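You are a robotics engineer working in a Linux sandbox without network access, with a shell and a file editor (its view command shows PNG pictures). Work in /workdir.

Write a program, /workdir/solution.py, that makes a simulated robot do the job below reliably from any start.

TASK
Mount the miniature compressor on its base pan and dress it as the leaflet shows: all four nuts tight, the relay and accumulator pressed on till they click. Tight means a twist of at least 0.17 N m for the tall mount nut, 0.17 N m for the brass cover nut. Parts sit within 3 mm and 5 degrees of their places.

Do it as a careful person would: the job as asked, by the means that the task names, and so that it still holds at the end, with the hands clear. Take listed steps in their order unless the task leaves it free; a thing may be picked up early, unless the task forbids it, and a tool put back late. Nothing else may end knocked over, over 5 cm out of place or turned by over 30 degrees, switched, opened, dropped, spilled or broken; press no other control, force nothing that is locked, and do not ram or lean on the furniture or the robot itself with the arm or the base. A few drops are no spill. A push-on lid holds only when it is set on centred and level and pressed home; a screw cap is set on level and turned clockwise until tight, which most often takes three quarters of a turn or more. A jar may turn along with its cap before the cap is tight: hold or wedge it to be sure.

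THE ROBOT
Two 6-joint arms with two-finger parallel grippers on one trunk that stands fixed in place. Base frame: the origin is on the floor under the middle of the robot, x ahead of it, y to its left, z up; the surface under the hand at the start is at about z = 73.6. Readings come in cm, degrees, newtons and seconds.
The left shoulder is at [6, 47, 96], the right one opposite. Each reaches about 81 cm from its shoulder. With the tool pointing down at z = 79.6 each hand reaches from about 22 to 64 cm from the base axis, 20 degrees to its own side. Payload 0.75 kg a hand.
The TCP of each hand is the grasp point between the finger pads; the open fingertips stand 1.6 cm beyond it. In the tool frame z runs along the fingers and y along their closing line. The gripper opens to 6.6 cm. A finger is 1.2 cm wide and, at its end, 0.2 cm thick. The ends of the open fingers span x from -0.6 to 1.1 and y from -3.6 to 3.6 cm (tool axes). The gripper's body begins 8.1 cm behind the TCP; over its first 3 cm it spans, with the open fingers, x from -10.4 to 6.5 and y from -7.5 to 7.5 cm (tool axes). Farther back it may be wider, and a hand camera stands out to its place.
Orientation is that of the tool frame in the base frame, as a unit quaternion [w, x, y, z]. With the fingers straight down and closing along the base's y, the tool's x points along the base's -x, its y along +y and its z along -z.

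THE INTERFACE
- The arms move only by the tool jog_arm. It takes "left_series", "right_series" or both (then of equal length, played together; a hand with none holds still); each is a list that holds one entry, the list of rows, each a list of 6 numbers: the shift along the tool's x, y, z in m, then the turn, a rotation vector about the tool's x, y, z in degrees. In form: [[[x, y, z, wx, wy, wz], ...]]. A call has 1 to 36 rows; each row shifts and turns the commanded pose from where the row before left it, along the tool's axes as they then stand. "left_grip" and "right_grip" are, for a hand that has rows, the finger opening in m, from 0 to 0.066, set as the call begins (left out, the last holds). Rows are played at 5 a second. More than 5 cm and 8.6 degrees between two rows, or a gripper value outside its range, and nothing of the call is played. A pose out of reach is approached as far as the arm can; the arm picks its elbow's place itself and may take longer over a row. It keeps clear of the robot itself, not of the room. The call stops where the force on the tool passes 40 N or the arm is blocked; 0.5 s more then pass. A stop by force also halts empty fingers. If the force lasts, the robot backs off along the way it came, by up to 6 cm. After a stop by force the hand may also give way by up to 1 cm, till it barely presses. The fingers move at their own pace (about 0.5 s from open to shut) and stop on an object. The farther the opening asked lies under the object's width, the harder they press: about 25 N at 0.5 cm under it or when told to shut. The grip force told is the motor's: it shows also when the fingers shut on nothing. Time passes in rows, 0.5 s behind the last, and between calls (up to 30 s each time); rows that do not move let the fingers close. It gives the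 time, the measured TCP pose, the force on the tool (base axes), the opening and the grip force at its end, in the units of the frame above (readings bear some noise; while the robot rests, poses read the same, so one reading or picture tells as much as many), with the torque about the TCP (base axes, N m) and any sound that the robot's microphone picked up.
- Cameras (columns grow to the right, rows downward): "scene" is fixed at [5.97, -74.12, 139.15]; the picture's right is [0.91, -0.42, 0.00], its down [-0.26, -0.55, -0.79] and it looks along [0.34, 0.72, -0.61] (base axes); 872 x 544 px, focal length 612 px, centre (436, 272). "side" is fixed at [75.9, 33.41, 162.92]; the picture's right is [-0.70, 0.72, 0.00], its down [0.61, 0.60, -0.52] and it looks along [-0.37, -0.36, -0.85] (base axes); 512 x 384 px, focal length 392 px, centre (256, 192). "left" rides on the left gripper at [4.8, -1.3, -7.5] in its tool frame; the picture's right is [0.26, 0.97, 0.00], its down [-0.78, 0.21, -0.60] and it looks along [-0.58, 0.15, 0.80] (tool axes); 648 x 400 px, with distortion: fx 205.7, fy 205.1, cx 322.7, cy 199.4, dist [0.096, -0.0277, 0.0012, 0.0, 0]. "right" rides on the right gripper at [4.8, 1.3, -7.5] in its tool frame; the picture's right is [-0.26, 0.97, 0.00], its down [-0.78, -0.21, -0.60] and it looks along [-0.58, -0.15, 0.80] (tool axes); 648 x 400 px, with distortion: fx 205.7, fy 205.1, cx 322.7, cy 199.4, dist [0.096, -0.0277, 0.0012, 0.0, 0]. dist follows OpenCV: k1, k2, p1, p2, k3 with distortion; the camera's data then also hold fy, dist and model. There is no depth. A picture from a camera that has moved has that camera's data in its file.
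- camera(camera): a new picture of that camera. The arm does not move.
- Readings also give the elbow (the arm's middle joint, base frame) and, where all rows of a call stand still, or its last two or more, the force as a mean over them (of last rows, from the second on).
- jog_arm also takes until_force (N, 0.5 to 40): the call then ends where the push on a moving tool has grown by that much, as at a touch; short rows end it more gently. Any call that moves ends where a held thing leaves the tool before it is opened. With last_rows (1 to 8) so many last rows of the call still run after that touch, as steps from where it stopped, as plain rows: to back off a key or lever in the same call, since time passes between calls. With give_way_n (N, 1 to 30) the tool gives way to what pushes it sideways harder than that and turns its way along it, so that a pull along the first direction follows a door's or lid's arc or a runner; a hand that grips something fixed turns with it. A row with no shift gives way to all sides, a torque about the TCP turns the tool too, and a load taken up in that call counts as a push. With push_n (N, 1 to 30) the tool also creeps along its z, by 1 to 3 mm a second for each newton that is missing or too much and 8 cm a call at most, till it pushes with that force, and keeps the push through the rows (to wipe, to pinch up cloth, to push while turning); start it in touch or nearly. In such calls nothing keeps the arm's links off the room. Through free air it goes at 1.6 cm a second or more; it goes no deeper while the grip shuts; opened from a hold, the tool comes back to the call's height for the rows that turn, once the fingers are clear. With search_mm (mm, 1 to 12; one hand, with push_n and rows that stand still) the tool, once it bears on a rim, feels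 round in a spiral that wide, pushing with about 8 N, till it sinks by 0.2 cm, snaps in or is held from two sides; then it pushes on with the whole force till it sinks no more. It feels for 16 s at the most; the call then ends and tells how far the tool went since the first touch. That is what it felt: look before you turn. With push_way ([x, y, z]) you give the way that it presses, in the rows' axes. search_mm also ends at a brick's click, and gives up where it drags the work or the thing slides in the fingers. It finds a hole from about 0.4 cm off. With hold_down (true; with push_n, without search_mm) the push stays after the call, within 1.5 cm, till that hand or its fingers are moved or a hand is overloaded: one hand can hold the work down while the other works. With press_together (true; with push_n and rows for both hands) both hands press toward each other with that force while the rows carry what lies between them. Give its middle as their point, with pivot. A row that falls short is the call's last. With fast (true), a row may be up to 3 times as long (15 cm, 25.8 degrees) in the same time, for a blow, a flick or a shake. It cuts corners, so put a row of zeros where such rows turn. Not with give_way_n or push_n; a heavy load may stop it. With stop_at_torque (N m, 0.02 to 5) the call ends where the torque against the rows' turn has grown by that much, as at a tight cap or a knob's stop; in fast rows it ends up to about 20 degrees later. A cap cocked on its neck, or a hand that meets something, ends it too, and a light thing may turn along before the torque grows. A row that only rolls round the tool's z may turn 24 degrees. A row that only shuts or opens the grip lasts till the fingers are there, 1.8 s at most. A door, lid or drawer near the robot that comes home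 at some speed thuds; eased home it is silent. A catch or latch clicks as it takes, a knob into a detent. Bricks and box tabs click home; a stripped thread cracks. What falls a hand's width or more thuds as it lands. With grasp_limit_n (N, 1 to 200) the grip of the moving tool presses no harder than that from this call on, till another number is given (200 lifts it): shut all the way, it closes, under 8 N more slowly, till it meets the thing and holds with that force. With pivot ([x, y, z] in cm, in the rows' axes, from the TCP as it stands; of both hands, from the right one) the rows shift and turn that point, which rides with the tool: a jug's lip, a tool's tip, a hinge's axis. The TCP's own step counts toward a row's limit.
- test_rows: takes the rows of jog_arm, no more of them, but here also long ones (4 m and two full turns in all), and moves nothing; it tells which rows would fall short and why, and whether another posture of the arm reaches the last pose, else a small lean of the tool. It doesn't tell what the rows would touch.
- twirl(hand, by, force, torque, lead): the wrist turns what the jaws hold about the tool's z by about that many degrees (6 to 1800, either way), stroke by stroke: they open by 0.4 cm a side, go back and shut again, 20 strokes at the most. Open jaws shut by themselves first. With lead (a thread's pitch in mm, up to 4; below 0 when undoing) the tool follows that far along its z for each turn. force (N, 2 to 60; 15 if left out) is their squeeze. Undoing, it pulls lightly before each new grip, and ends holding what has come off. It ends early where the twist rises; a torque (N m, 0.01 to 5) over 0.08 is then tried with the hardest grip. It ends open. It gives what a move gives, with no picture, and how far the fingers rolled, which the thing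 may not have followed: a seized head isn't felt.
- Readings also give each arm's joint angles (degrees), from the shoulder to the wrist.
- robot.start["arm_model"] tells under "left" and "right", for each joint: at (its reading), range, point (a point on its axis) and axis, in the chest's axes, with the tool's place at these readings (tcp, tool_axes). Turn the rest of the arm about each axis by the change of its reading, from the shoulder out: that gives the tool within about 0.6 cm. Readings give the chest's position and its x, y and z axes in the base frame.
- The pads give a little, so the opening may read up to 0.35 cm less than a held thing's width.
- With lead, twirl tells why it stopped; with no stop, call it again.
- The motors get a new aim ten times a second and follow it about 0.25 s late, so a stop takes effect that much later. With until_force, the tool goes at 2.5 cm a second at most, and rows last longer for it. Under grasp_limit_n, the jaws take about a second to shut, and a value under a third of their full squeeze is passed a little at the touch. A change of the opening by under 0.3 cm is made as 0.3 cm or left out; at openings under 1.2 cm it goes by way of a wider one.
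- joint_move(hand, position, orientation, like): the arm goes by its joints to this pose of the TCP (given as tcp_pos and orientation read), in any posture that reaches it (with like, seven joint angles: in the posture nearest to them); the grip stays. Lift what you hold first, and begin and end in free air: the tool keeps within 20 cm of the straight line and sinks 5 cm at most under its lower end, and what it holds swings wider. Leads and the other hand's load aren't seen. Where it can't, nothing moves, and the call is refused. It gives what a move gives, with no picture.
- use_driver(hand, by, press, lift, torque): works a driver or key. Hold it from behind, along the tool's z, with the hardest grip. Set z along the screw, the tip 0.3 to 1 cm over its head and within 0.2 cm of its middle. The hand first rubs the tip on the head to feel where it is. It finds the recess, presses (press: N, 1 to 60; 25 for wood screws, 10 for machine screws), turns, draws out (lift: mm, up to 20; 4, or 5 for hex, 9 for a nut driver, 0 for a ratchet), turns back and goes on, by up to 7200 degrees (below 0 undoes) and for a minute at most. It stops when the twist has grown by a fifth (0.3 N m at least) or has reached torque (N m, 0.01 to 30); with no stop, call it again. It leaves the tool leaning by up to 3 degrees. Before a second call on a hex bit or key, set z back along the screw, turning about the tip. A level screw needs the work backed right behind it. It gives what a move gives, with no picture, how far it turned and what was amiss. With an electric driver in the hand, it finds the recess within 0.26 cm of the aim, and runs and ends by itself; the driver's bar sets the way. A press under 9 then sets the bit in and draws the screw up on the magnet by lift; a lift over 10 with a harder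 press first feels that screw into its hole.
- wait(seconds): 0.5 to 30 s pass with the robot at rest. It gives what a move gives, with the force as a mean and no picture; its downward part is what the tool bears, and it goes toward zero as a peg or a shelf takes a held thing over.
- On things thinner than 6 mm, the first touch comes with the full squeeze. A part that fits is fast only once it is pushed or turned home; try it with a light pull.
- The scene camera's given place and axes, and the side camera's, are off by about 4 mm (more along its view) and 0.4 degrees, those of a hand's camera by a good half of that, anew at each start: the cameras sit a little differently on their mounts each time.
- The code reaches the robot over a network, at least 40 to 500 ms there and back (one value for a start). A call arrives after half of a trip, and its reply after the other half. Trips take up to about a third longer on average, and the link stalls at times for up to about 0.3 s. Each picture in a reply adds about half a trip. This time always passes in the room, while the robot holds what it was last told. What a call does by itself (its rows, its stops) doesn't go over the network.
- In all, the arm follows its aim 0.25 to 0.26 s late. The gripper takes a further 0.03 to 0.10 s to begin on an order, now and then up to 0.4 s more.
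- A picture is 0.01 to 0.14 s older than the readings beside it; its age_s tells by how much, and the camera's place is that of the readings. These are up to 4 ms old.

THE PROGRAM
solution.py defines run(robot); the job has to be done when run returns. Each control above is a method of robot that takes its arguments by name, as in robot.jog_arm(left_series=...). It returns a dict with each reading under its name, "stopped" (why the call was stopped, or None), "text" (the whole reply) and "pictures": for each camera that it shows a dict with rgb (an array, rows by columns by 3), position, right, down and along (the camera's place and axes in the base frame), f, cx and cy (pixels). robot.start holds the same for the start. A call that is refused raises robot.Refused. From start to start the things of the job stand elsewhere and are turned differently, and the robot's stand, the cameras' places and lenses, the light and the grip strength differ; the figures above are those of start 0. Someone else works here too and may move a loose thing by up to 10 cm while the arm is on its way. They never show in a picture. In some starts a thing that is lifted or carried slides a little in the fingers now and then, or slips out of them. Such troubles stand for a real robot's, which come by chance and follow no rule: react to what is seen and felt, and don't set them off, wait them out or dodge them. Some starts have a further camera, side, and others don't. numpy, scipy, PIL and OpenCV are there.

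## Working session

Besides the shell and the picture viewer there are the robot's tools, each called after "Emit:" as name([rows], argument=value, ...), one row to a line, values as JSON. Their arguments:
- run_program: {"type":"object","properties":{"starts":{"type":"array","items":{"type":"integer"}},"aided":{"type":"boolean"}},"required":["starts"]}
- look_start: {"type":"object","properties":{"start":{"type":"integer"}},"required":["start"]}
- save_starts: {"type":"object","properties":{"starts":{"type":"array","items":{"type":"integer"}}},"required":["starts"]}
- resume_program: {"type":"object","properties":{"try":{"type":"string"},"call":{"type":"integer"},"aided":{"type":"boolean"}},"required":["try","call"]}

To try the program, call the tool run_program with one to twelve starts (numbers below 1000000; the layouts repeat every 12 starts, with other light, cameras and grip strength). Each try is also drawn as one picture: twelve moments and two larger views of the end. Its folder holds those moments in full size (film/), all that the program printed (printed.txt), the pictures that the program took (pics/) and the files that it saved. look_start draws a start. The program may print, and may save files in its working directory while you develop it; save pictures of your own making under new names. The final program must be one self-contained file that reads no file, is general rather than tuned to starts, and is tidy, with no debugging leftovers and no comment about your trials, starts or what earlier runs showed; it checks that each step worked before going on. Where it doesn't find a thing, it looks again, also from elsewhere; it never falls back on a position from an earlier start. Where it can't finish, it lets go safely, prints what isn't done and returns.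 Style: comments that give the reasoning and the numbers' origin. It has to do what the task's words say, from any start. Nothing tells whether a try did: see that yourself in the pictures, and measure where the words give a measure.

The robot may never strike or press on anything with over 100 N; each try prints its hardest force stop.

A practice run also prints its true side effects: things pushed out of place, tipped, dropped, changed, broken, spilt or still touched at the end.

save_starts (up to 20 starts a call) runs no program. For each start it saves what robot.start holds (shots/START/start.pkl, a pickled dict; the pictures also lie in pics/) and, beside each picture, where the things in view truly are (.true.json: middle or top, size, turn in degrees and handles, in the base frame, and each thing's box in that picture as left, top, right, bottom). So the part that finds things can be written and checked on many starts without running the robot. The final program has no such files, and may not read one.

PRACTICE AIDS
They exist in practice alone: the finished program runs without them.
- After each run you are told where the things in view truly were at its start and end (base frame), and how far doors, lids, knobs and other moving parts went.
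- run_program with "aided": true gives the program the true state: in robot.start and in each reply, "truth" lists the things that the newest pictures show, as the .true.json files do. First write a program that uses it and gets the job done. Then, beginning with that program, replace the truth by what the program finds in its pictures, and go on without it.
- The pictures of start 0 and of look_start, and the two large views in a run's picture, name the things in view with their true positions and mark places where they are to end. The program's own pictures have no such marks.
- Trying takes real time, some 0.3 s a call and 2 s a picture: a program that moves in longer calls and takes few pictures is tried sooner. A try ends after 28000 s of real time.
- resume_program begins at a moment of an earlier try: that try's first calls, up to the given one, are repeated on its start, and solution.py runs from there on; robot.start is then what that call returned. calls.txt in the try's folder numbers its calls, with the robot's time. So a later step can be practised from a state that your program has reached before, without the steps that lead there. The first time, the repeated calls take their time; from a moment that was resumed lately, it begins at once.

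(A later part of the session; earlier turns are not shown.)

```bash
cd /workdir && cat src/30_arm* src/20_gripper*
```

```text
# ---------------------------------------------------------------------------------------------
# One arm: its readings, their calibration, and moves that allow for its soft joints.
# ---------------------------------------------------------------------------------------------

# The unknown errors of an arm, with the spread to be expected of each: joint zeros, sag of four
# joints under gravity, the base's shift and lean, the hand camera's turn and shift on its mount.
ERROR_SPREAD = np.array([3.0] * 6 + [0.3] * 4 + [0.3] * 3 + [0.2] * 2 + [0.25] * 3 + [0.3] * 3)
# Measured on the arms in free air: a joint's command leads its reading by its gravity load times
# the first figure, and by the second (friction) in the way it last moved.
GRAVITY_LEAD = np.array([0.0, -1.16, -0.5, -0.4, -0.2, 0.0])
FRICTION_LEAD = np.array([0.08, 0.88, 0.42, 0.12, 0.24, 0.12])
# N m per radian, from how the force readings grow with a joint's lag.
STIFFNESS = np.array([63.0, 260.0, 270.0, 80.0, 100.0, 9.0])
# A row may be 5 cm and 8.6 degrees long, a pure roll 24 degrees.
ROW_SHIFT, ROW_TURN, ROW_ROLL = 4.5, 8.2, 23.0
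FULL_GRIP = 200    # the value that lifts the limit on the grip


def gravity_loads(q):
    """The share of its greatest gravity load that each joint bears."""
    upper, fore, twist, pitch = np.radians([q[1] + 11, q[1] + q[2], q[3], q[4]])
    return np.array([0, 0.6 * (math.sin(upper) + math.sin(fore)), math.sin(fore),
                     -math.sin(pitch) * math.sin(fore) * math.sin(twist),
                     math.cos(pitch) * math.sin(fore) * math.cos(twist) + math.sin(pitch) * math.cos(fore), 0])


def row_count(A, B, shift=ROW_SHIFT, turn=ROW_TURN):
    D = inverse(A) @ B
    return max(1, math.ceil(norm(D[:3, 3]) / shift), math.ceil(norm(rotvec(D)) / turn))


def eased(count):
    """Shares of a way for count full rows, with shorter ones at the ends so that nothing swings."""
    steps = np.array([0.5] + [1.0] * (count - 1) + [0.4, 0.1])
    return np.cumsum(steps) / steps.sum()


class Arm:
    def __init__(self, robot, hand):
        self.robot, self.hand = robot, hand
        self.chain = Chain(hand, [6, -47 * MIRROR[hand], 96])
        self.mounts, self.clicked = [], False
        self.set_errors(np.zeros(len(ERROR_SPREAD)))
        self.note(robot.start)
        self.command = self.q.copy()
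        self.command_known = False
        self.way, self.trim = np.zeros(6), np.zeros(6)
        self.held, self.hold, self.depth_error = None, None, 0.0

    # Readings

    def note(self, reply):
        """The tool's pose is told more finely than the joint angles, so these are taken from it."""
        w, *xyz = reply[self.hand + "_orientation"]
        R = spatial.transform.Rotation.from_quat([*xyz, w]).as_matrix()
        flipped = reply[self.hand + "_joint angles"][5] < 0
        self.q = self.chain.solve(pose(R, reply[self.hand + "_tcp_pos"]), flipped)
        self.opening = reply[self.hand + "_gripper_width"]
        self.force = np.array(reply[self.hand + "_force"], float)
        self.moment = np.array(reply[self.hand + "_moment"], float)
        self.clicked |= bool(re.search("heard.*(snap|click)", reply["text"]))
        self.stopped = bool(reply["stopped"]) or "out of reach" in reply["text"]

    def set_errors(self, errors):
        self.errors = errors
        shoulder = self.chain.shoulder
        self.base = pose(rot([*errors[13:15], 0]), shoulder + errors[10:13]) @ pose(None, -shoulder)
        self.mount_error = pose(rot(errors[15:18]), errors[18:21])

    def joint_errors(self, q):
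        """What the joints truly stand beyond their readings q."""
        return self.errors[:6] + gravity_loads(q) * [0, *self.errors[6:10], 0]

    def tool_at(self, q):
        return self.base @ self.chain.forward(q + self.joint_errors(q))

    def camera_at(self, q):
        return self.tool_at(q) @ self.mount @ self.mount_error

    @property
    def tool(self):
        return self.tool_at(self.q)

    @property
    def weight(self):
        return self.held.kind.weight if self.held else 0.0

    def joints_for(self, T):
        """The readings at which the tool truly stands at T."""
        q = self.chain.solve(inverse(self.base) @ T)
        return q - self.joint_errors(q - self.errors[:6])

    def jacobian(self, q, point):
        """How a point of the tool shifts (cm) and the tool turns with a degree of each joint."""
        T = self.chain.forward(q)
        moved = [self.chain.forward(q + step) for step in 1e-3 * np.eye(6)]
        return np.array([[*(apply(U, point) - apply(T, point)), *rotvec(U[:3, :3] @ T[:3, :3].T)] for U in moved]).T / 1e-3

    def lead_for(self, q, point, force, moment=(0, 0, 0)):
        """How far the joints' commands must lead for a point of the tool to exert a force."""
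        J = self.jacobian(q, point)
        return np.degrees((np.degrees(J[:3].T @ force) / 100 + J[3:].T @ moment) / STIFFNESS)

    def overreach(self, T):
        """How much too far out the tool is for the shoulder to raise the compressor. That joint's motor
        stalls with the middle of hand and load 53 cm from it; beyond, it can still hold and lower them."""
        return max(0.0, norm((apply(T, [0, 0, -6]) - self.chain.shoulder)[:2]) - 51.5)

    def holding(self, q):
        """The command that holds the arm at the readings q, with what it carries."""
        command = q + GRAVITY_LEAD * gravity_loads(q) + self.trim
        return command + self.lead_for(q, PAD, self.weight * UP) if self.weight else command

    def look(self):
        """A picture from this hand's camera."""
        picture = self.robot.camera(camera=self.hand)["pictures"][self.hand]
        u, _, vt = np.linalg.svd(np.column_stack([picture["right"], picture["down"], picture["along"]]))
        told = pose(u @ vt, picture["position"])
        if len(self.mounts) < 12:
            # Readings are rounded, so the camera's nominal mount is a mean over the first pictures.
            self.mounts.append(inverse(self.chain.forward(self.q)) @ told)
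            self.mount = np.mean(self.mounts, axis=0)
        return View(self, picture, told)

    # Moves

    def send(self, rows, opening=None, **options):
        """Play rows, in as many calls as it takes. It ends early where the robot stops a call."""
        if opening is not None:
            options[self.hand + "_grip"] = min(0.066, max(0.0, opening / 100))
        for first in range(0, len(rows), 36):
            self.note(self.robot.jog_arm(**{self.hand + "_series": [rows[first:first + 36]]}, **options))
            if self.stopped or "push_n" in options:
                stopped = self.stopped
                self.regain_command()
                self.stopped = stopped
                break

    def play(self, commands, **options):
        """Send joint commands as rows."""
        rows, T = [], self.chain.forward(self.command)
        for q in commands:
            start, end = T, self.chain.forward(q)
            count = row_count(start, end)
            for i in range(1, count + 1):
                before, T = T, between(start, end, i / count)
                step = inverse(before) @ T
                rows.append(np.concatenate([step[:3, 3] / 100, rotvec(step)]).round(7).tolist())
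        self.command = np.array(commands[-1])
        self.send(rows, **options)

    def roll(self, by, pace=ROW_ROLL, still=0, **options):
        """Turn about the tool's z, clockwise as the wrist sees it, and then keep still for some rows."""
        count = max(1, math.ceil(abs(by) / pace))
        self.command[5] += by * MIRROR[self.hand]
        self.send([[0.0] * 5 + [float(by / count)]] * count + [[0.0] * 6] * still, **options)

    def restate(self, q):
        """Rows are relative, so they carry any error in the command on; a joint move sets it anew."""
        T = self.chain.forward(q)
        x, y, z, w = spatial.transform.Rotation.from_matrix(T[:3, :3]).as_quat().tolist()
        self.command = np.array(q, float)
        try:
            self.note(self.robot.joint_move(hand=self.hand, position=T[:3, 3].tolist(), orientation=[w, x, y, z],
                                            like=np.insert(q, 2, 0.0).tolist()))
            self.command_known = not self.stopped
        except self.robot.Refused:
            self.command_known = False

    def regain_command(self):
        """Stay put. The robot moves the command by itself at a stop, in a push, and where it leads far."""
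        self.way[:] = 0
        self.restate(self.holding(self.q))

    def without_shoulder(self, q, last):
        """The joints that give q's height and lean without raising the shoulder, and so farther out."""
        T = self.tool_at(q)
        for shift in np.arange(0, 20, 0.05):
            q = self.joints_for(shifted(T, shift * unit((T[:3, 3] - self.chain.shoulder) * [1, 1, 0])))
            if q[1] >= last[1]:
                break
        return q

    def follow(self, goals, free=True, **options):
        """Pass through these joint readings. Each joint's command leads by what gravity and
        friction take; part of what a move through free air still misses is added to the next."""
        last, commands = self.q, []
        for q in goals:
            if self.weight and q[1] < last[1] and self.overreach(self.tool_at(last)) > 1.2:
                q = self.without_shoulder(q, last)
            self.way = np.clip(self.way + (q - last) / 0.2, -1, 1)
            last = q
            commands.append(self.holding(q) + FRICTION_LEAD * (1 + self.weight / 16) * self.way)
        self.play(commands, **options)
        if free and not self.stopped:
            if not self.command_known or np.abs(last - self.q + self.trim).max() > 1.3:
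                log("   WATCHDOG", last - self.q, self.trim)
                self.restate(self.command)
            self.trim = np.clip(self.trim + 0.4 * (last - self.q), -1.2, 1.2)

    def glide(self, T, pace=1.0, start=None, **options):
        """Go straight to T, by pace cm a row."""
        start = self.tool if start is None else start
        shares = eased(row_count(start, T, pace, min(ROW_TURN, 5 * pace)))
        self.follow([self.joints_for(between(start, T, t)) for t in shares], **options)

    def lift(self, height):
        """Rise straight up. A load holds the soft joints back, so the aim goes on by what is missing."""
        start, aim = self.tool, 0.0
        while self.miss(start)[2] < height - 0.4 and aim < height + 2.5:
            before, aim = aim, aim + height - self.miss(start)[2]
            self.glide(shifted(start, aim * UP), 0.5, shifted(start, before * UP), free=False)
            if self.stopped:
                break

    def miss(self, T, point=PAD):
        return apply(self.tool, point) - apply(T, point)

    def nudge(self, shift, point):
        """A small level step, made by waist and wrist alone: shoulder and elbow stick."""
        J = self.jacobian(self.q, point) * np.array([[10, 10, 0, 1, 1, 1]]).T
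        change = np.zeros(6)
        change[[0, 3, 4, 5]] = np.linalg.lstsq(J[:, [0, 3, 4, 5]], [*(10 * shift[:2]), 0, 0, 0, 0], rcond=None)[0]
        self.trim += 0.5 * change
        self.play([self.command + change])

    def settle(self, T, point=PAD, within=0.06, within_height=0.2):
        """Correct in free air until the given point of the tool is where T has it. A move
        scatters by 0.7 mm sideways and 2 mm in height, so this takes a few tries. Returns
        whether it came near at least."""
        for _ in range(10):
            miss = self.miss(T, point)
            if self.borne() > 7:
                break
            if abs(miss[2]) > within_height:
                self.glide(T, 0.4)
            elif norm(miss[:2]) > within:
                self.nudge(-0.9 * miss, point)
            else:
                break
        return norm(self.miss(T, point)) < 0.3 + within_height

    def pause(self, rows=3, **options):
        self.send([[0.0] * 6] * rows, **options)

    def set_opening(self, opening):
        self.pause(4, opening=opening)

    def squeeze(self, force=FULL_GRIP):
        self.pause(4 if force == FULL_GRIP else 6, opening=0.0, grasp_limit_n=force)

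    # Moves in touch

    def rest(self, T=None, point=PAD, push=0.0):
        """Aim at T without a lead for friction, so that nothing creeps, and let a point of the tool
        press straight down. Merely aiming lower would also push sideways, as the joints give unevenly."""
        q = self.q if T is None else self.joints_for(T)
        goal = self.holding(q) + self.lead_for(q, point, -push * UP)
        self.way[:] = 0
        self.play([self.command + share * (goal - self.command) for share in (0.4, 0.8, 1, 1)])

    def press(self, T, point, push):
        """Press down on what the tool touches, on the plumb line through T."""
        self.rest(shifted(T, self.miss(T, point)[2] * UP), point, push)

    def borne(self):
        """The force with which something bears the tool. Friction alone reads as up to 4 N."""
        return self.force[2] + self.weight

    def lower(self, T, point, lowest):
        """Sink along the plumb line through T till something bears the tool, or till it has passed
        the lowest height. Returns the height above T."""
        aim = self.miss(T, point)[2]
        while aim > lowest - 0.8 and self.miss(T, point)[2] > lowest and self.borne() < 5.5:
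            step = min(0.4, self.miss(T, point)[2] - lowest + 0.15)
            self.follow([self.joints_for(shifted(T, (aim - share * step) * UP)) for share in (0.4, 0.75, 1)], free=False)
            aim -= step
            log("    lower", aim, self.miss(T, point), self.force)
        return self.miss(T, point)[2]
# ---------------------------------------------------------------------------------------------
# Convex bodies, and the gripper as a set of them.
# ---------------------------------------------------------------------------------------------

class Solid:
    """A convex body: its corners, and its faces as rows (outward normal, offset)."""

    def __init__(self, corners, faces=None):
        self.corners = np.asarray(corners, float)
        if faces is None:
            faces = np.unique(spatial.ConvexHull(self.corners).equations.round(4), axis=0)
        self.faces = faces

    def middle(self):
        return self.corners.mean(0)

    def radius(self):
        return np.linalg.norm(self.corners - self.middle, axis=1).max()

    def at(self, T):
        return Solid(apply(T, self.corners), self.faces @ inverse(T))


def slab(xs, ys, zs):
    return list(itertools.product(xs, ys, zs))


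def ring(radius, z, count=12, centre=(0, 0)):
    a = np.arange(count) * (2 * math.pi / count)
    return np.column_stack([centre[0] + radius * np.cos(a), centre[1] + radius * np.sin(a), np.full(count, z)])


def stacked(solids):
    """The faces of several solids in one array, and the row at which each solid begins."""
    return np.vstack([s.faces for s in solids]), np.cumsum([0] + [len(s.faces) for s in solids[:-1]])


def distances(solids, points):
    """For each solid, about how far the nearest of the points is from it."""
    faces, firsts = stacked(solids)
    return np.maximum.reduceat(faces[:, :3] @ points.T + faces[:, 3:], firsts).min(1, initial=20)


FULLY_OPEN = 6.6
FINGERTIP = 1.6
PAD = np.array([0.32, 0.0, 1.15])    # where the fingers take hold, in the tool frame


@functools.lru_cache(maxsize=None)
def gripper_solids(opening_mm):
    """The gripper in the tool frame, fingers first. The sizes are the robot's data, filled in
    from pictures of one hand taken by the other."""
    solids = []
    for side in (-1, 1):
        def across(*ys):
            return [side * (opening_mm / 20 + y) for y in ys]
        solids.append(Solid(slab((-0.2, 0.85), across(0, 0.2), [FINGERTIP])
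                            + slab((-2.75, 2.85), across(0.5, 3.05), (-4.8, -7.3))))
    solids.append(Solid(slab((-4.0, 3.3), (-7.5, 7.5), (-7.3, -11))))      # slide
    solids.append(Solid(slab((3.3, 6.5), (-2.3, 2.3), (-7.1, -10))))       # hand camera
    solids.append(Solid(slab((-12.0, -4.0), (-2.4, 2.4), (-9.6, -15))))    # bracket opposite it
    solids.append(Solid(np.vstack([ring(4.2, -10, 8), ring(4.2, -23, 8)])))  # wrist
    return solids


def gripper(opening):
    return gripper_solids(round(10 * opening))
```

```bash
cd /workdir && cat src/60_room* src/55_fitting*
```

```text
# ---------------------------------------------------------------------------------------------
# What is known of the room, and where a hand has space in it.
# ---------------------------------------------------------------------------------------------

# The front of the beam on which the arms stand, as test_rows shows it, with 1 cm to spare.
BEAM = np.array(slab([18.7], np.arange(-54, 54.1, 1.2), (75, 78, 81, 84.5)) + slab([16], np.arange(-54, 54.1, 2), [84.5]))


class Room:
    def __init__(self):
        self.board, self.pan, self.parts = None, None, []
        self.clutter = np.zeros((0, 3))    # points on the leaflet and on whatever else stands around
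        self.workplace = None              # the pose at which the pan is to be worked on
        self.lane = np.zeros((0, 3))       # points over which the compressor is to be slid
        self.barred = []                   # tool poses on the way to which a hand has met something

    @property
    def holder(self):
        """Points round the post that is fixed to the board."""
        return apply(self.board.T, ring(1.3, 0, 8, HOLDER))

    def things(self, without=()):
        return [thing for thing in (self.board, self.pan, *self.parts) if thing and thing not in without]

    def loose(self, kind=None):
        return [part for part in self.parts if not part.parent and kind in (None, part.kind)]

    def move(self, thing, T):
        """Note a thing's new pose, and with it that of all that is mounted on it."""
        for part in self.parts:
            if part.parent is thing:
                self.move(part, T @ inverse(thing.T) @ part.T)
        thing.T = T

    def leeway(self, points, workplace, margin=3.0):
        """How far points lie outside the pan's way to a workplace, with 1 cm to spare for its
        swerving and a margin round the workplace, where the unit would be in the gripper's way."""
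        gaps = []
        for share in np.linspace(0, 1, 9):
            own = apply(inverse(between(self.pan.T, workplace, share)), points)[..., :2]
            gaps.append(np.linalg.norm(np.maximum(np.abs(own) - PAN_HALF, 0), axis=-1) - (margin if share == 1 else 1))
        return np.min(gaps, axis=0)

    def obstructs(self, kind, T, workplace):
        """Whether a part at T would be in the pan's way."""
        return self.leeway(apply(T, kind.shape.skin), workplace, 1.2 if kind is COMPRESSOR else 3).min() < 0

    def over_pan(self, points):
        return (np.abs(apply(inverse(self.pan.T), points)[..., :2]) < PAN_HALF).all(-1)

    def ground(self, points):
        """The height under these points of the pan's floor, the board or the table."""
        own = apply(inverse(self.board.T), points)
        above = -BOARD_THICKNESS * (np.abs(own[..., :2]) > BOARD_HALF).any(-1)
        return np.asarray(points)[..., 2] - own[..., 2] + np.where(self.over_pan(points), PAN_FLOOR, above)

    def taken(self, point, margin):
        """Whether a known thing fills the place."""
        return (np.linalg.norm((self.clutter - point)[:, :2], axis=1).min(initial=9) < 1.2
                or any((solid.faces @ [*apply(inverse(thing.T), point), 1]).max() < margin
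                       for thing in self.things() for solid in thing.shape.solids))

    def sights(self, views, thing, centre=None, radius=None):
        centre = thing.at if centre is None else centre
        radius = radius or np.linalg.norm(thing.shape.skin, axis=1).max()
        return [Sight(view, centre, radius, self.things([thing])) for view in views]


class Space:
    """The free space for a hand, as the room stands now."""

    def __init__(self, room, without=()):
        self.room = room
        self.points = np.vstack([BEAM, room.clutter] + [apply(thing.T, thing.shape.skin) for thing in room.things(without)])

    def clearance(self, T, opening, load=()):
        """The least distance from everything of the hand and of further solids in the tool frame."""
        solids, own = [*gripper(opening), *load], apply(inverse(T), self.points)
        corners = apply(T, np.vstack([solid.corners for solid in solids]))
        firsts = np.cumsum([0] + [len(solid.corners) for solid in solids])
        heights = corners[:, 2] - self.room.ground(corners)
        # Plain things such as cloth give no spots, so over the rest of the table the hand's body keeps 4 cm higher.
        body = slice(firsts[2], firsts[6])
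        places = apply(inverse(self.room.board.T), corners[body])[:, :2]
        beyond = np.minimum((np.abs(places) - BOARD_HALF).max(1) - 2, places[:, 0] + BOARD_HALF[0] + 4)
        heights[body] -= np.clip(1.5 * beyond, 0, 4)
        gaps = np.minimum(distances(solids, own[(np.abs(own - [-2, 0, -6]) < [16, 13, 20]).all(1)]),
                          np.minimum.reduceat(heights, firsts[:-1]))
        gaps[2:6] -= 0.3    # the body is known less well than the fingers
        return gaps.min()


def strain(arm, T):
    """How awkward a tool pose is for an arm: 0 well inside the joints' ranges, infinite out of reach."""
    true, q = arm.chain.solve(inverse(arm.base) @ T), arm.joints_for(T)
    true[4] = q[4]    # the robot plans its rows by the readings, so the wrist has to be bent in these
    if (true < JOINT_LOW).any() or (true > JOINT_HIGH).any():
        return math.inf
    slack = np.minimum(q - JOINT_LOW, JOINT_HIGH - q)
    return float((np.clip(1 - slack / 20, 0, 1) ** 2).sum()) + 0.3 * (q[5] / 170) ** 2 + (q[3] / 120) ** 2


def opening_for(kind, hold, slack=1.4):
    return min(FULLY_OPEN, kind.width(hold) + slack)


def backed_off(tool, distance):
    """The tool drawn back along its fingers and a little upward."""
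    return shifted(tool, distance * unit(UP - 2 * tool[:3, 2]))


class Stance:
    """A pose of a part, with the best tool pose and its cost for each arm and each hold. The
    tool must also reach the pose that is rise cm higher, and have room to back off. passing tells
    that the part may not stay here."""

    def __init__(self, kind, T, space, arms, rise=2.0, most_lean=56, slack=1.4, extra_cost=lambda arm, tool: 0,
                 passing=False):
        if len(kind.spins) > 1 and abs(T[2, 2]) < 0.99:
            level = unit(np.cross(UP, T[:3, 2]))
            T = pose(np.column_stack([np.cross(level, T[:3, 2]), level, T[:3, 2]]), T[:3, 3])
        self.kind, self.T, self.space, self.arms, self.passing = kind, T, space, arms, passing
        self.rise, self.most_lean, self.slack, self.extra_cost = rise, most_lean, slack, extra_cost

    def best_tool(self, arm, hold, leniency=0.0):
        """(cost, tool pose) for one way of holding the part. A part that is already in the hand
        is never held quite as planned, so the tool may then lean by leniency degrees more, and use
        up the few millimetres of reach and of clearance that a plan keeps in reserve."""
        if len(self.kind.spins) > 1 and abs(hold[1, 2]) < 0.7:
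            hold = hold @ pose(rot_z(heading(hold[1]) - 90))
        options = []
        for tool in self.T @ np.array(self.kind.spins) @ inverse(hold):
            lean = math.degrees(math.acos(max(-1.0, min(1.0, -tool[2, 2]))))
            # The fingers close nearly level, or one of them would meet the ground first.
            if lean <= self.most_lean + leniency and abs(tool[2, 1]) < 0.45:
                cost = strain(arm, tool)
                if cost < math.inf:
                    reserve = 0 if leniency else 0.8 * tool[:3, 2] * [1, 1, 0]
                    cost = max(strain(arm, shifted(tool, rise * UP + reserve)) for rise in (0, self.rise)) + self.extra_cost(arm, tool)
                    cost += 0.6 * arm.overreach(tool) if self.kind is COMPRESSOR else 0
                    cost += 5 * sum(norm((tool - T)[:3, 3]) < self.kind.standoff + 2 and norm(rotvec(inverse(T) @ tool)) < 15
                                    for T in self.space.room.barred)
                    options.append((cost + (lean / 50) ** 2 + 2 * abs(tool[2, 1]), tool))
        best, opening = (math.inf, None), opening_for(self.kind, hold, self.slack)
        for cost, tool in sorted(options, key=lambda option: option[0]):
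            if cost >= best[0]:
                break
            gap = self.space.clearance(tool, opening, gripper(min(opening, self.kind.width(hold)))[:2])
            cost += 8 * max(0.0, 0.4 - gap) if gap > (-0.2 if leniency else 0.05) else math.inf
            away = (backed_off(tool, 0.5 * self.kind.standoff), backed_off(tool, self.kind.standoff), shifted(tool, 2 * UP))
            if cost < best[0] and all(self.space.clearance(T, opening) > min(gap, 0.3) - 0.2 for T in away):
                best = cost, tool
        return best

    def costs(self):
        return np.array([[self.best_tool(arm, hold)[0] for hold in self.kind.holds] for arm in self.arms])


def cheapest_route(start, goals, stops):
    """The first leg (arm, hold, stance) of the cheapest way from start to one of the goals,
    setting the part down and taking it anew at any of the stops. None if there is none."""
    def leg(a, b):
        costs = a.costs + b.costs
        arm, hold = np.unravel_index(costs.argmin(), costs.shape)
        return 1.5 + costs.min(), (a.arms[arm], a.kind.holds[hold], b)

    to_go = dict.fromkeys(goals, 0.0)
    for _ in range(3):
        for stop in stops:
            if stop not in goals:
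                to_go[stop] = min(leg(stop, other)[0] + rest for other, rest in to_go.items())
    cost, first = min(((leg(start, other)[0] + rest, leg(start, other)[1]) for other, rest in to_go.items()),
                      key=lambda option: option[0], default=(math.inf, None))
    return first if cost < math.inf else None


# ---------------------------------------------------------------------------------------------
# Fitting edge models to pictures.
# ---------------------------------------------------------------------------------------------

# How far off a fit may begin: for a thing that lies flat on the board, and for any other.
SLIDING, LOOSE = [0.5, 0.5, 0.03, 0.05, 0.05, 2], [0.4, 0.4, 0.25, 8, 8, 12]
# The least support of a fit that is believed. A wrong pose seldom gets more from near.
BELIEVED = 0.33


def hidden(points, eye, solids, margin):
    """Which points lie behind one of the solids, grown by margin, as seen from eye."""
    faces, firsts = stacked(solids)
    outside = points @ faces[:, :3].T + (faces[:, 3] - margin)
    rate = faces[:, :3] @ eye + (faces[:, 3] - margin) - outside
    crossing = -outside / np.where(rate == 0, 1e-9, rate)
    enter = np.maximum.reduceat(np.where(rate < 0, crossing, 0), firsts, axis=1)
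    leave = np.minimum.reduceat(np.where(rate >= 0, crossing, 1), firsts, axis=1)
    return (np.maximum(enter, 0) < np.minimum(leave, 1)).any(1)


class Sight:
    """A view of one place in the room, with the solids that may stand in the way."""

    def __init__(self, view, centre, radius, others):
        self.view = view
        self.screens = [finger.at(view.tool) for finger in gripper(view.opening)[:2]]
        for other in others:
            start, end = apply(inverse(other.T), [centre, view.eye])
            way = end - start
            for solid in other.shape.solids:
                share = min(1.0, max(0.0, (solid.middle - start) @ way / (way @ way)))
                if norm(start + share * way - solid.middle) < solid.radius + radius * (1 - share):
                    self.screens.append(solid.at(other.T))

    def shows(self, points):
        uv = self.view.project(points)
        shown = ((uv > 4) & (uv < np.array(self.view.rgb.shape[1::-1]) - 5)).all(1)
        shown[shown] = ~hidden(points[shown], self.view.eye, self.screens, 0.06)
        return shown


class Outline:
    """The edges of a shape at pose T that show in a sight."""

    def __init__(self, sight, shape, T):
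        self.view = sight.view
        eye = apply(inverse(T), self.view.eye)
        points, ways = shape.edges(eye)
        shown = sight.shows(apply(T, points))
        shown[shown] = ~hidden(points[shown], eye, shape.solids, -0.01)
        self.own_points, self.own_ways, self.count = points[shown], ways[shown], int(shown.sum())
        self.move(T)

    def move(self, T):
        self.points = apply(T, self.own_points)
        rays = self.points - self.view.eye
        self.normals = unit(np.cross(self.own_ways @ T[:3, :3].T, rays))
        projected = self.view.project(self.points[:, None] + 0.01 * np.eye(4, 3))
        self.uv = projected[:, 3]
        self.uv_slopes = (projected[:, :3] - projected[:, 3:]) / 0.01
        # A pixel's size at each point, and that much of a step across the edge, in the picture.
        self.pixel = np.linalg.norm(rays, axis=1) / self.view.focal[0]
        self.across = np.einsum("ni,nij->nj", self.normals * self.pixel[:, None], self.uv_slopes)

    def contrast(self, shifts, tolerance):
        """For each shift of the shape, how much more edge runs along its outline than across it."""
        across = (self.across * np.maximum(0.8, tolerance / self.pixel)[:, None])[:, None].astype(np.float32)
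        along = across[..., ::-1] * np.float32([1, -1])
        uv = (self.uv[:, None] + shifts @ self.uv_slopes).astype(np.float32)
        step, slant = (cv2.transform((self.view.colours(uv + way) - self.view.colours(uv - way)) ** 2, np.ones((1, 3)))
                       for way in (across, along))
        return self.weights @ (step / (step + 6 * slant + 12 * np.sqrt(step) + 100) - 0.2)

    @property
    def weights(self):
        """Points that fall on the same pixels share their say."""
        return 1 / np.exp(-spatial.distance.cdist(self.uv, self.uv, "sqeuclidean") / 4).sum(1)

    def nearest_edges(self, reach):
        """For each point, how far along its normal the likeliest edge of the picture lies (cm),
        and how clear it is and true in direction (0 to 1)."""
        near = np.clip(reach / self.pixel, 1.2, 12)[:, None]
        offsets = np.arange(-int(3 * near.max()) - 4, int(3 * near.max()) + 5) / 2
        uv = self.uv[:, None] + offsets[:, None] * self.across[:, None]
        along = self.across[:, None, ::-1] * [0.9, -0.9]
        one, two = self.view.colours(uv - along), self.view.colours(uv + along)
        slope = np.linalg.norm(ndimage.gaussian_filter1d(one + two, 1.3, axis=1, order=1, mode="nearest"), axis=2)
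        slant = np.linalg.norm(cv2.blur(one - two, (3, 1)), axis=2)[:, 1:-1] / 1.8
        before, here, after = slope[:, :-2], slope[:, 1:-1], slope[:, 2:]
        clearness = ((here >= before) & (here > after)) * here ** 2 / (here ** 2 + 6 * slant ** 2 + 3 * here + 12)
        best = np.arange(self.count), (clearness * np.exp(-0.5 * (offsets[1:-1] / near) ** 2)).argmax(1)
        peak = (after - before)[best] / np.maximum(2 * (2 * here - before - after)[best], 1e-6)
        return (offsets[best[1] + 1] + np.clip(peak, -1, 1) / 2) * self.pixel, clearness[best]


class Fit:
    """A shape's pose in some sights. support is the share of its shown edges that the pictures
    have, gain how many edge points that is above what a wrong pose collects."""

    def __init__(self, shape, T, sights):
        self.shape, self.T, self.sights = shape, T, sights
        self.support, self.gain, self.count = 0.0, -math.inf, 0

    def outlines(self):
        outlines = [Outline(sight, self.shape, self.T) for sight in self.sights]
        return [outline for outline in outlines if outline.count >= 5]

    def search(self, reach, step, axes=np.eye(3)):
        """Try a grid of shifts, up to reach along each of the axes (columns)."""
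        counts = [round(r / step) for r in reach]
        shifts = np.array(slab(*[range(-n, n + 1) for n in counts])) * step @ axes.T
        gains = sum((outline.contrast(shifts, 0.7 * step) for outline in self.outlines()), np.zeros(len(shifts)))
        best = (gains - 1e-3 * np.linalg.norm(shifts, axis=1)).argmax()
        self.T, self.gain = shifted(self.T, shifts[best]), gains[best]
        return self

    def refine(self, spread, reach=0.25, axes=np.eye(3)):
        """Robust least squares on the distances to the pictures' edges. spread is how far the
        pose may be off beforehand: three shifts along and three turns about the axes."""
        scale = np.kron(np.eye(2), axes) * np.concatenate([spread[:3], np.radians(spread[3:])])
        moved = np.zeros(6)
        for number in range(6):
            if number in (0, 3):
                outlines = self.outlines()
                if not outlines:
                    self.support, self.gain, self.count = 0.0, -math.inf, 0
                    return self
            near = reach * 0.6 ** number
            rows = []
            for outline in outlines:
                outline.move(self.T)
                # The camera's place is known to about 0.3 mm, however many points a view has.
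                noise = np.hypot(0.5 * outline.pixel, 0.015 * math.sqrt(outline.count))
                rows.append(np.column_stack([outline.normals, np.cross(outline.points - self.T[:3, 3], outline.normals),
                                             *outline.nearest_edges(near), outline.pixel, noise]))
            rows = np.vstack(rows)
            J, (gap, clearness, pixel, noise) = rows[:, :6] @ scale, rows[:, 6:].T
            change = np.zeros(6)
            for _ in range(4):
                agreement = clearness / (1 + ((gap - J @ change) / np.maximum(0.7 * near, 0.02 + 0.6 * pixel)) ** 2)
                weighted = J.T * (agreement / noise ** 2)
                change = np.linalg.solve(weighted @ J + np.eye(6), weighted @ gap - moved)
            moved += change
            step = scale @ change
            self.T = pose(rot(np.degrees(step[3:])) @ self.T[:3, :3], self.T[:3, 3] + step[:3])
        weights = np.concatenate([outline.weights for outline in outlines])
        self.support, self.gain, self.count = np.average(agreement, weights=weights), weights @ (agreement - 0.25), len(weights)
        return self
```

```bash
cd /workdir && W=190 ./lq 034_start36 860 1070
```

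```text
INSPECT tall nut [31.65 17.97 77.13] [0.08 0.03 0.01] 2.66 0.49 44.24 snap90 TRUE [32.4, 17.9, 77.0] y122 t0
LEG tall nut [31.65 17.97 77.13] left [ 0. 0. -1.] goal [39.02 -1.75 81.9 ] [-0. -0. 1.] cpu 101.58
 refit pan [-0.05 0. 0. ] [ 0.05 0.13 -0.03] 0.53 377 snap91
 refit tall nut [-0.06 0.03 -0. ] [0.01 0.02 0. ] 0.48 66 snap92
 take miss [-0. 0.04 -0.01]
# 875 j l 4 {'grasp_limit_n': 200, 'left_grip': 0.0} 1731.60 [32.11, 17.11, 78.87] F [0.5, -0.5, 5.8] w 2.35 24.00 
 refit tall nut [-0.03 0. 0.11] [ 0.1 3.12 -0. ] 0.54 61 snap93
 hold False [31.63 18.03 79.23] 0.07 TRUE [32.5, 18.0, 79.2] y122 t0
 refit tall nut [-0.03 0. 0.02] [-0.14 2.79 0.01] 0.43 60 snap94
 hold False [38.99 -1.74 85.07] 0.25 TRUE [39.6, -1.7, 85.1] y-108 t0
 refit pan [ 0.04 -0.16 -0. ] [ 0. -0. -0.02] 0.58 57 snap95
 above [-0.02 0.07 1.08] TRUE [39.7, -1.9, 83.0] y-108 t0
 lower 0.68 [ 0.05 -0.09 0.85] [ 2.3 -3. 1.1]
 lower 0.28 [-0.07 -0.08 0.71] [-2. 4.1 5.3]
 lower -0.12 [-0.05 -0.08 0.7 ] [-7.9 10. 10.3]
 lowered [-0.05 -0.08 0.7 ] [-7.9 10. 10.3] TRUE [39.7, -1.8, 82.5] y-106 t0
# 896 j l 26 {'grasp_limit_n': 15} 1762.50 [39.42, -2.88, 84.38] F [0.3, 1.7, -3.2] w 2.35 15.30 
 turned [0.07 0.14 0.56] [-2.1 1.7 1.5] [-0.06 -0.15 -0.01] TRUE [39.7, -1.8, 82.4] y-48 t0
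# 898 j l 3 {'grasp_limit_n': 3} 1765.10 [39.43, -2.89, 84.38] F [3.0, -4.8, 0.5] w 2.40 3.50 
# 899 j l 6 1768.20 [39.44, -3.14, 87.54] F [-5.7, 7.7, -0.2] w 0.00 0.60 stopped in row 6 (left hand): the held thing left the tool; the commanded pose is now the measured one | stopped in 
 pulled [ 0.41 -0.05 3.62] [ 4.7 -6.4 -0.1] 0.00 TRUE [39.7, -1.8, 82.4] y-49 t0
 refit tall nut [-0.01 0.04 0.26] [-0.04 0.05 0. ] 0.50 148 snap96
 centre [-0.01 0.04 0.54] TRUE [39.7, -1.8, 82.4] y-49 t0
 stroke 0 [ 0.04 -0.05 0.16] [ 4.1 -6.5 -0.2] TRUE [39.5, -0.6, 82.4] y0 t0
# 917 j l 6 {'grasp_limit_n': 11, 'left_grip': 0.0} 1796.40 [39.26, -2.66, 83.51] F [1.9, -2.9, -0.9] w 1.94 11.00 
 ran 156.19 [ 0.06 -0.06 -0.03] 1.94 False [-0.04 0.09 -0.26]
 refit tall nut [-0.06 0.14 0.03] [-0. 0. -0.] 0.11 138 snap97
 centre None TRUE [39.5, -0.6, 82.4] y-115 t0
 refit tall nut [-0.52 0.47 0.15] [-0.72 0.03 -0. ] 0.25 66 snap98
 refit pan [-0.26 0.36 -0.08] [ 0.07 0.07 -1.44] 0.30 304 snap99
 confirm [-0.23 0.33 0.03] 3.97 0.18 -16.22 snap100
TROUBLE the tall nut does not sit in its place 
INSPECT tall nut [38.31 -0.91 78.42] [-0.33 0.01 -3.45] 9.36 0.34 8.18 snap101 TRUE [39.5, -0.6, 82.4] y-115 t0
 refit pan [-0.26 0.32 0.04] [ 0.04 -0.02 -2. ] 0.35 2098 snap102
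found tall nut [-20.29 -11.95 -0.6 ] 111.78 0.32 0.25 4 tried 35 0.79
INSPECT tall nut [ 24.44 -16.46 75.82] [-0.14 0.34 0.77] 88.94 0.17 -17.54 snap103 TRUE [39.5, -0.6, 82.4] y-115 t0
found tall nut [ 1.19 -1.44 2.82] 87.34 -0.26 0.25 2 tried 35 0.79
INSPECT tall nut [46.09 -6.44 77.5 ] [ 0.43 -0.91 -0.93] 80.30 0.26 0.85 snap104 TRUE [49.5, -8.0, 81.9] y1 t0
found tall nut [-2.83 -5.73 2.52] 85.44 -0.88 0.22 2 tried 35 0.79
INSPECT tall nut [41.28 -9.65 77.82] [-0.53 0.31 -0.31] 103.79 0.23 -1.42 snap105 TRUE [49.5, -8.0, 81.9] y1 t0
found tall nut [-4.47 5.16 2.61] 3.35 -2.04 0.21 3 tried 35 0.79
INSPECT tall nut [38.62 -0.1 77.31] [-1.16 -0.96 -0.96] 2.71 0.39 10.25 snap106 TRUE [39.5, -0.6, 82.4] y-113 t0
found tall nut [-1.93 39.09 -0.33] 86.22 -3.36 0.20 5 tried 35 0.79
INSPECT tall nut [41.11 33.27 76.07] [-0.12 0.03 -0.09] 4.99 0.61 60.13 snap107 TRUE [41.9, 33.1, 76.1] y16 t0
LEG tall nut [41.11 33.27 76.07] left [ 0. 0. -1.] goal [38.77 -0.79 81.88] [ 0. -0.01 1. ] cpu 125.86
 refit pan [-0.08 0.19 0.05] [-0.02 0.08 -0.85] 0.49 375 snap108
 refit tall nut [-0.05 0.01 0. ] [-0. 0.01 0. ] 0.47 66 snap109
 take miss [ 0.07 -0.02 -0.02]
# 1059 j l 4 {'grasp_limit_n': 200, 'left_grip': 0.0} 2121.90 [42.0, 32.69, 77.78] F [0.6, 0.9, 4.5] w 2.40 24.00 
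 refit tall nut [ 0.01 0.01 -0.04] [ 0.39 2.86 -0.02] 0.50 61 snap110
 hold False [41.1 33.25 78.19] 0.19 TRUE [42.0, 33.1, 78.2] y16 t0
 refit tall nut [ 0.01 0. -0.02] [ 0.18 3.05 -0.01] 0.47 61 snap111
 hold False [38.62 -0.47 85.08] 0.66 TRUE [39.4, -0.6, 85.3] y21 t0
 refit pan [-0.02 0. -0. ] [-0. 0. 0.01] 0.55 56 snap112
 trouble over the seat the tall nut does not go into its seat
TROUBLE the tall nut does not go into its seat 
```

```bash
cd /workdir && ./lg 034_start36 895 922 | cut -c1-220
```

```text
# 895 j l 4 1756.70 [39.29, -3.04, 84.54] F [-2.3, 3.8, 4.6] w 2.35 24.40 
# 896 j l 26 {'grasp_limit_n': 15} 1762.50 [39.42, -2.88, 84.38] F [0.3, 1.7, -3.2] w 2.35 15.30 
# 897 j l 4 1763.90 [39.43, -2.88, 84.38] F [-2.1, 1.7, 1.5] w 2.35 14.70 
 turned [0.07 0.14 0.56] [-2.1 1.7 1.5] [-0.06 -0.15 -0.01] TRUE [39.7, -1.8, 82.4] y-48 t0
# 898 j l 3 {'grasp_limit_n': 3} 1765.10 [39.43, -2.89, 84.38] F [3.0, -4.8, 0.5] w 2.40 3.50 
# 899 j l 6 1768.20 [39.44, -3.14, 87.54] F [-5.7, 7.7, -0.2] w 0.00 0.60 stopped in row 6 (left hand): the held thing left the tool; the commanded pose is now the measured one | stopped in row 6 (left hand): the held th
# 900 joint_move l 0 1768.90 [39.43, -3.14, 87.52] F [-2.4, 3.4, -0.6] w 0.00 1.40 
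# 901 j l 2 1769.90 [39.45, -3.17, 87.46] F [4.7, -6.4, -0.1] w 0.00 0.70 
 pulled [ 0.41 -0.05 3.62] [ 4.7 -6.4 -0.1] 0.00 TRUE [39.7, -1.8, 82.4] y-49 t0
# 902 j l 25 1775.50 [39.4, -2.75, 86.46] F [1.7, -4.2, -1.0] w 0.00 0.30 
# 903 j l 4 {'left_grip': 0.033} 1777.10 [39.4, -2.76, 86.46] F [3.9, -6.9, -0.4] w 3.31 0.00 
# 904 j l 8 1779.50 [39.23, -2.67, 84.09] F [-5.9, 8.7, -0.1] w 3.31 0.10 
# 905 j l 4 1780.90 [39.2, -2.58, 83.4] F [2.7, -1.7, 0.1] w 3.31 0.00 
# 907 j l 8 1783.20 [37.12, -3.62, 83.16] F [-7.0, 4.0, -2.2] w 3.31 0.00 
 refit tall nut [-0.01 0.04 0.26] [-0.04 0.05 0. ] 0.50 148 snap96
 centre [-0.01 0.04 0.54] TRUE [39.7, -1.8, 82.4] y-49 t0
# 909 j l 4 1784.80 [37.77, -4.05, 83.97] F [3.5, -10.1, 5.3] w 3.31 0.40 
# 910 j l 1 1785.50 [38.22, -3.37, 84.07] F [-2.0, -2.0, -0.3] w 3.31 0.10 
# 911 j l 6 1787.30 [39.76, -2.3, 83.2] F [2.4, -5.8, 0.8] w 3.31 0.40 
# 912 j l 5 1788.90 [39.77, -2.36, 84.11] F [6.9, -10.6, -1.5] w 3.31 0.20 
# 913 j l 4 1790.30 [39.75, -2.55, 84.22] F [-6.1, 9.2, -1.0] w 3.31 0.00 
# 914 j l 4 1791.60 [39.49, -2.64, 83.96] F [-2.1, 2.7, 0.8] w 3.31 0.10 
# 915 j l 1 1792.40 [39.35, -2.75, 83.93] F [-4.1, 6.1, -0.1] w 3.31 0.10 
# 916 j l 4 1793.80 [39.34, -2.8, 83.94] F [4.1, -6.5, -0.2] w 3.31 0.00 
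 stroke 0 [ 0.04 -0.05 0.16] [ 4.1 -6.5 -0.2] TRUE [39.5, -0.6, 82.4] y0 t0
# 917 j l 6 {'grasp_limit_n': 11, 'left_grip': 0.0} 1796.40 [39.26, -2.66, 83.51] F [1.9, -2.9, -0.9] w 1.94 11.00 
 ran 156.19 [ 0.06 -0.06 -0.03] 1.94 False [-0.04 0.09 -0.26]
# 918 j l 4 {'left_grip': 0.033} 1797.90 [39.25, -2.67, 83.51] F [1.3, -1.9, -1.2] w 3.36 0.10 
# 919 j l 5 1799.50 [39.3, -2.72, 84.68] F [0.8, -0.5, -2.3] w 3.36 0.00 
# 920 j l 11 1802.30 [40.3, -2.32, 85.43] F [6.9, -7.6, 1.9] w 3.31 0.00 
# 922 j l 8 1804.60 [39.41, -3.06, 86.06] F [1.7, -1.6, 1.3] w 3.36 0.00 
 refit tall nut [-0.06 0.14 0.03] [-0. 0. -0.] 0.11 138 snap97
 centre None TRUE [39.5, -0.6, 82.4] y-115 t0
```

```bash
cd /workdir && ls runs/034_start36 && sed -n '900,917p' runs/034_start36/calls.txt | cut -c1-250; cat dev/q.py | head -60; cat dev/devlib.py | head -120
```

```text
calls.txt
ck_167.pkl
ck_275.pkl
ck_324.pkl
ck_371.pkl
ck_422.pkl
ck_475.pkl
ck_515.pkl
ck_54.pkl
ck_591.pkl
ck_795.pkl
close
film
film.png
log.txt
pics
printed.txt
snap
solution.py
900 1768.9 s joint_move
901 1769.9 s jog_arm
902 1775.5 s jog_arm
903 1777.1 s jog_arm
904 1779.5 s jog_arm
905 1780.9 s jog_arm
906 1780.9 s camera
907 1783.2 s jog_arm
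908 1783.3 s camera
909 1784.8 s jog_arm
910 1785.5 s jog_arm
911 1787.3 s jog_arm
912 1788.9 s jog_arm
913 1790.3 s jog_arm
914 1791.6 s jog_arm
915 1792.4 s jog_arm
916 1793.8 s jog_arm
917 1796.4 s jog_arm
import sys,json; sys.path.insert(0,'/workdir')
import solution as S
from solution import *
def told(run,n,hand):
    j=json.load(open(f'/workdir/runs/{run}/pics/{n:03d}_{hand}.json'))
    u,_,vt=np.linalg.svd(np.column_stack([j['right'],j['down'],j['along']])); return pose(u@vt,j['position']),j
def view(J,run,n,hand,opening):
    arm=J.arms[HANDS.index(hand)]; T,j=told(run,n,hand); j['rgb']=cv2.imread(f'/workdir/runs/{run}/pics/{n:03d}_{hand}.png')[...,::-1]; arm.opening=opening
    return View(arm,j,T)
import glob,re,os
@functools.lru_cache(None)
def picmap(run):
    calls=[int(l.split()[0]) for l in open(f'/workdir/runs/{run}/calls.txt') if 'camera' in l]
    pics=sorted((int(os.path.basename(f).split('_')[0]),os.path.basename(f).split('_')[1][:-4]) for f in glob.glob(f'/workdir/runs/{run}/pics/*.png') if not os.path.basename(f).startswith('000'))
    assert len(calls)==len(pics),(len(calls),len(pics))
    return dict(zip(calls,pics))
def cview(J,run,n,opening):
    k,h=picmap(run)[n]; return view(J,run,k,h,opening)
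def lines(run):
    n=0
    for l in open(f'/workdir/runs/{run}/log.txt'):
        m=re.match(r'\s+# (\d+) ',l)
        if m: n=int(m[1]); w=float(re.search(r' w (\S+)',l)[1])
        elif n: yield n,w,l.strip()
def nums(s): return [np.array([float(x) for x in v.replace(',',' ').split()]) for v in re.findall(r'\[([^\]]*)\]',s)]
def job_at(run,n):
    k=max(k for k in (int(f.split('_')[-1][:-4]) for f in glob.glob(f'/workdir/runs/{run}/ck_*.pkl')) if k<=n); return restore(f'/workdir/runs/{run}/ck_{k}.pkl')
import pickle, time, os, sys, traceback
np.set_printoptions(suppress=True, precision=2, linewidth=200)
def dump_views(views, name='views.pkl', **extra):
    out = []
    for v in views:
        out.append(dict(hand=v.arm.hand, told=v.told, opening=v.opening, png=cv2.imencode('.png', v.rgb)[1], focal=v.focal, centre=v.centre, dist=v.dist, mount=v.arm.mount, errors=v.arm.errors))
    pickle.dump(dict(views=out, **extra), open(name, 'wb'))
def load_views(name):
    D = pickle.load(open(name, 'rb')); arms = {}; views = []
    for d in D['views']:
        h = d['hand']
        if h not in arms:
            a = arms[h] = Arm.__new__(Arm); a.hand = h; a.chain = Chain(h, [6, -47 * MIRROR[h], 96]); a.mount = d['mount']; a.set_errors(d['errors'])
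        arms[h].opening = d['opening']
        views.append(View(arms[h], dict(rgb=cv2.imdecode(d['png'], 1), f=d['focal'][0], fy=d['focal'][1], cx=d['centre'][0] + .5, cy=d['centre'][1] + .5, dist=d['dist']), d['told']))
    return [arms[h] for h in HANDS if h in arms], views, D
LOG = None
def log(*a):
    s = ' '.join(f'{x:.2f}' if isinstance(x, (float, np.floating)) else str(x) for x in a)
    if LOG: LOG.write(s + '\n'); LOG.flush()
    else: print(s)
def overlay(fit, size=240, radius=None, centre=None, raw=False):
    ims=[]
    c = fit.T[:3,3] if centre is None else apply(fit.T, centre)
    radius = radius or 1.3*np.linalg.norm(np.vstack([s.corners for s in fit.shape.solids]), axis=1).max()
    for s in fit.sights:
        v=s.view; d=c-v.eye; z=unit(d); x=unit(np.cross(z,UP+[1e-3,0,0])); y=np.cross(z,x)
        a=np.linspace(-radius,radius,size); X,Y=np.meshgrid(a,a)
        im=cv2.remap(v.rgb,v.project(c+X[...,None]*x+Y[...,None]*y).astype(np.float32),None,cv2.INTER_CUBIC)[...,::-1]
        im=(255*(im/255.)**0.75).astype(np.uint8).copy()
        o=Outline(s,fit.shape,fit.T)
        if o.count and not raw:
            g,cl=o.nearest_edges(0.02); r=o.points-v.eye; r=r/(r@z)[:,None]*norm(d)
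            for p,ok in zip(r,(cl>0.3)&(abs(g)<0.02+0.7*o.pixel)):
                cv2.circle(im,(int((p@x/radius+1)/2*(size-1)*16),int((p@y/radius+1)/2*(size-1)*16)),14,(0,255,0) if ok else (255,0,255),-1,cv2.LINE_AA,4)
        ims.append(im)
    return ims
class Logged:
    """Wraps the robot: counts and logs calls."""
    def __init__(self, robot, n=0): self._r=robot; self.start=robot.start; self.Refused=robot.Refused; self.n=n; self.last=robot.start
    def __getstate__(self): return dict(n=self.n)
    def __setstate__(self, s): self.n=s['n']
    def __getattr__(self, name):
        if name.startswith('_'): raise AttributeError(name)
        def call(**kw):
            try: r=getattr(self._r,name)(**kw)
            except self._r.Refused as e: log('   REFUSED',name,str(e)[:300]); raise
            self.n+=1
            if name!='camera':
                self.last=r
                hs=[kw['hand']] if 'hand' in kw else [h for h in HANDS if h+'_series' in kw]
                extra=[l for l in r['text'].split('\n') if l and not l.startswith(('left_','right_','clock','chest'))]
                for h in hs: log('     #',self.n,name,h[0],len(kw.get(h+'_series',[[]])[0]),{k:v for k,v in kw.items() if k not in(h+'_series','hand','position','orientation','like')} or '',r['clock'],r[h+'_tcp_pos'],'F',r[h+'_force'],'w',r[h+'_gripper_width'],r[h+'_grip_force'],r['stopped'] or '',' | '.join(extra)[:400])
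            return r
        return call
SNAPS=[0]
def snap(fit):
    SNAPS[0]+=1; os.makedirs('snap',exist_ok=True)
    big=fit.shape is COMPRESSOR.shape
    ims=overlay(fit,360 if big or fit.shape is PAN else 200,10 if big else None,[0,0,4] if big else None)
    if ims: cv2.imwrite(f'snap/{SNAPS[0]:03d}.jpg',np.hstack(ims[:4]))
    return f'snap{SNAPS[0]}'
class _P(pickle.Pickler):
    def persistent_id(self,o):
        if isinstance(o,type) and globals().get(o.__name__) is o: return o.__name__
        if type(o) is Kind: return next(k for k,v in globals().items() if v is o)
        if type(o) is Shape: return next((k if v is o else k+'.shape' for k,v in globals().items() if v is o or (type(v) is Kind and v.shape is o)),None)
class _U(pickle.Unpickler):
    def persistent_load(self,k): return eval(k)
def checkpoint(job,name):
    _P(open(f'ck_{job.robot.n}.pkl','wb')).dump(job); log('CHECKPOINT',name,job.robot.n,'cpu',time.process_time())
def restore(path,robot=None):
    job=_U(open(path,'rb')).load()
    if robot: job.robot.__init__(robot,job.robot.n)
    return job
TNAMES={'tall nut':'mount nut','rubber mount':'rubber mount','red bush':'bush','relay':'relay','brass nut':'brass','protector':'protector','cover':'terminal','compressor':'miniature','accumulator':'accum','base pan':'base pan'}
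def truth(J,kind,p):
    t=[t for t in getattr(J.robot,'last',{}).get('truth',[]) if TNAMES[kind.name] in t['name']]
    if not t: return ''
    t=min(t,key=lambda t:norm(np.array(t['centre'])-p)); return f"TRUE {t['handles'][0] if 'handles' in t else t['centre']} y{t['yaw']:.0f} t{t['tilt']}"
KEEP=True
def keep(J,part,views):
    if KEEP:
        import io
        b=io.BytesIO(); _P(b).dump((J.room,part)); os.makedirs('close',exist_ok=True); dump_views(views,f'close/{SNAPS[0]:03d}.pkl',room=b.getvalue(),truth=J.robot.last.get('truth'))
    return ''
```

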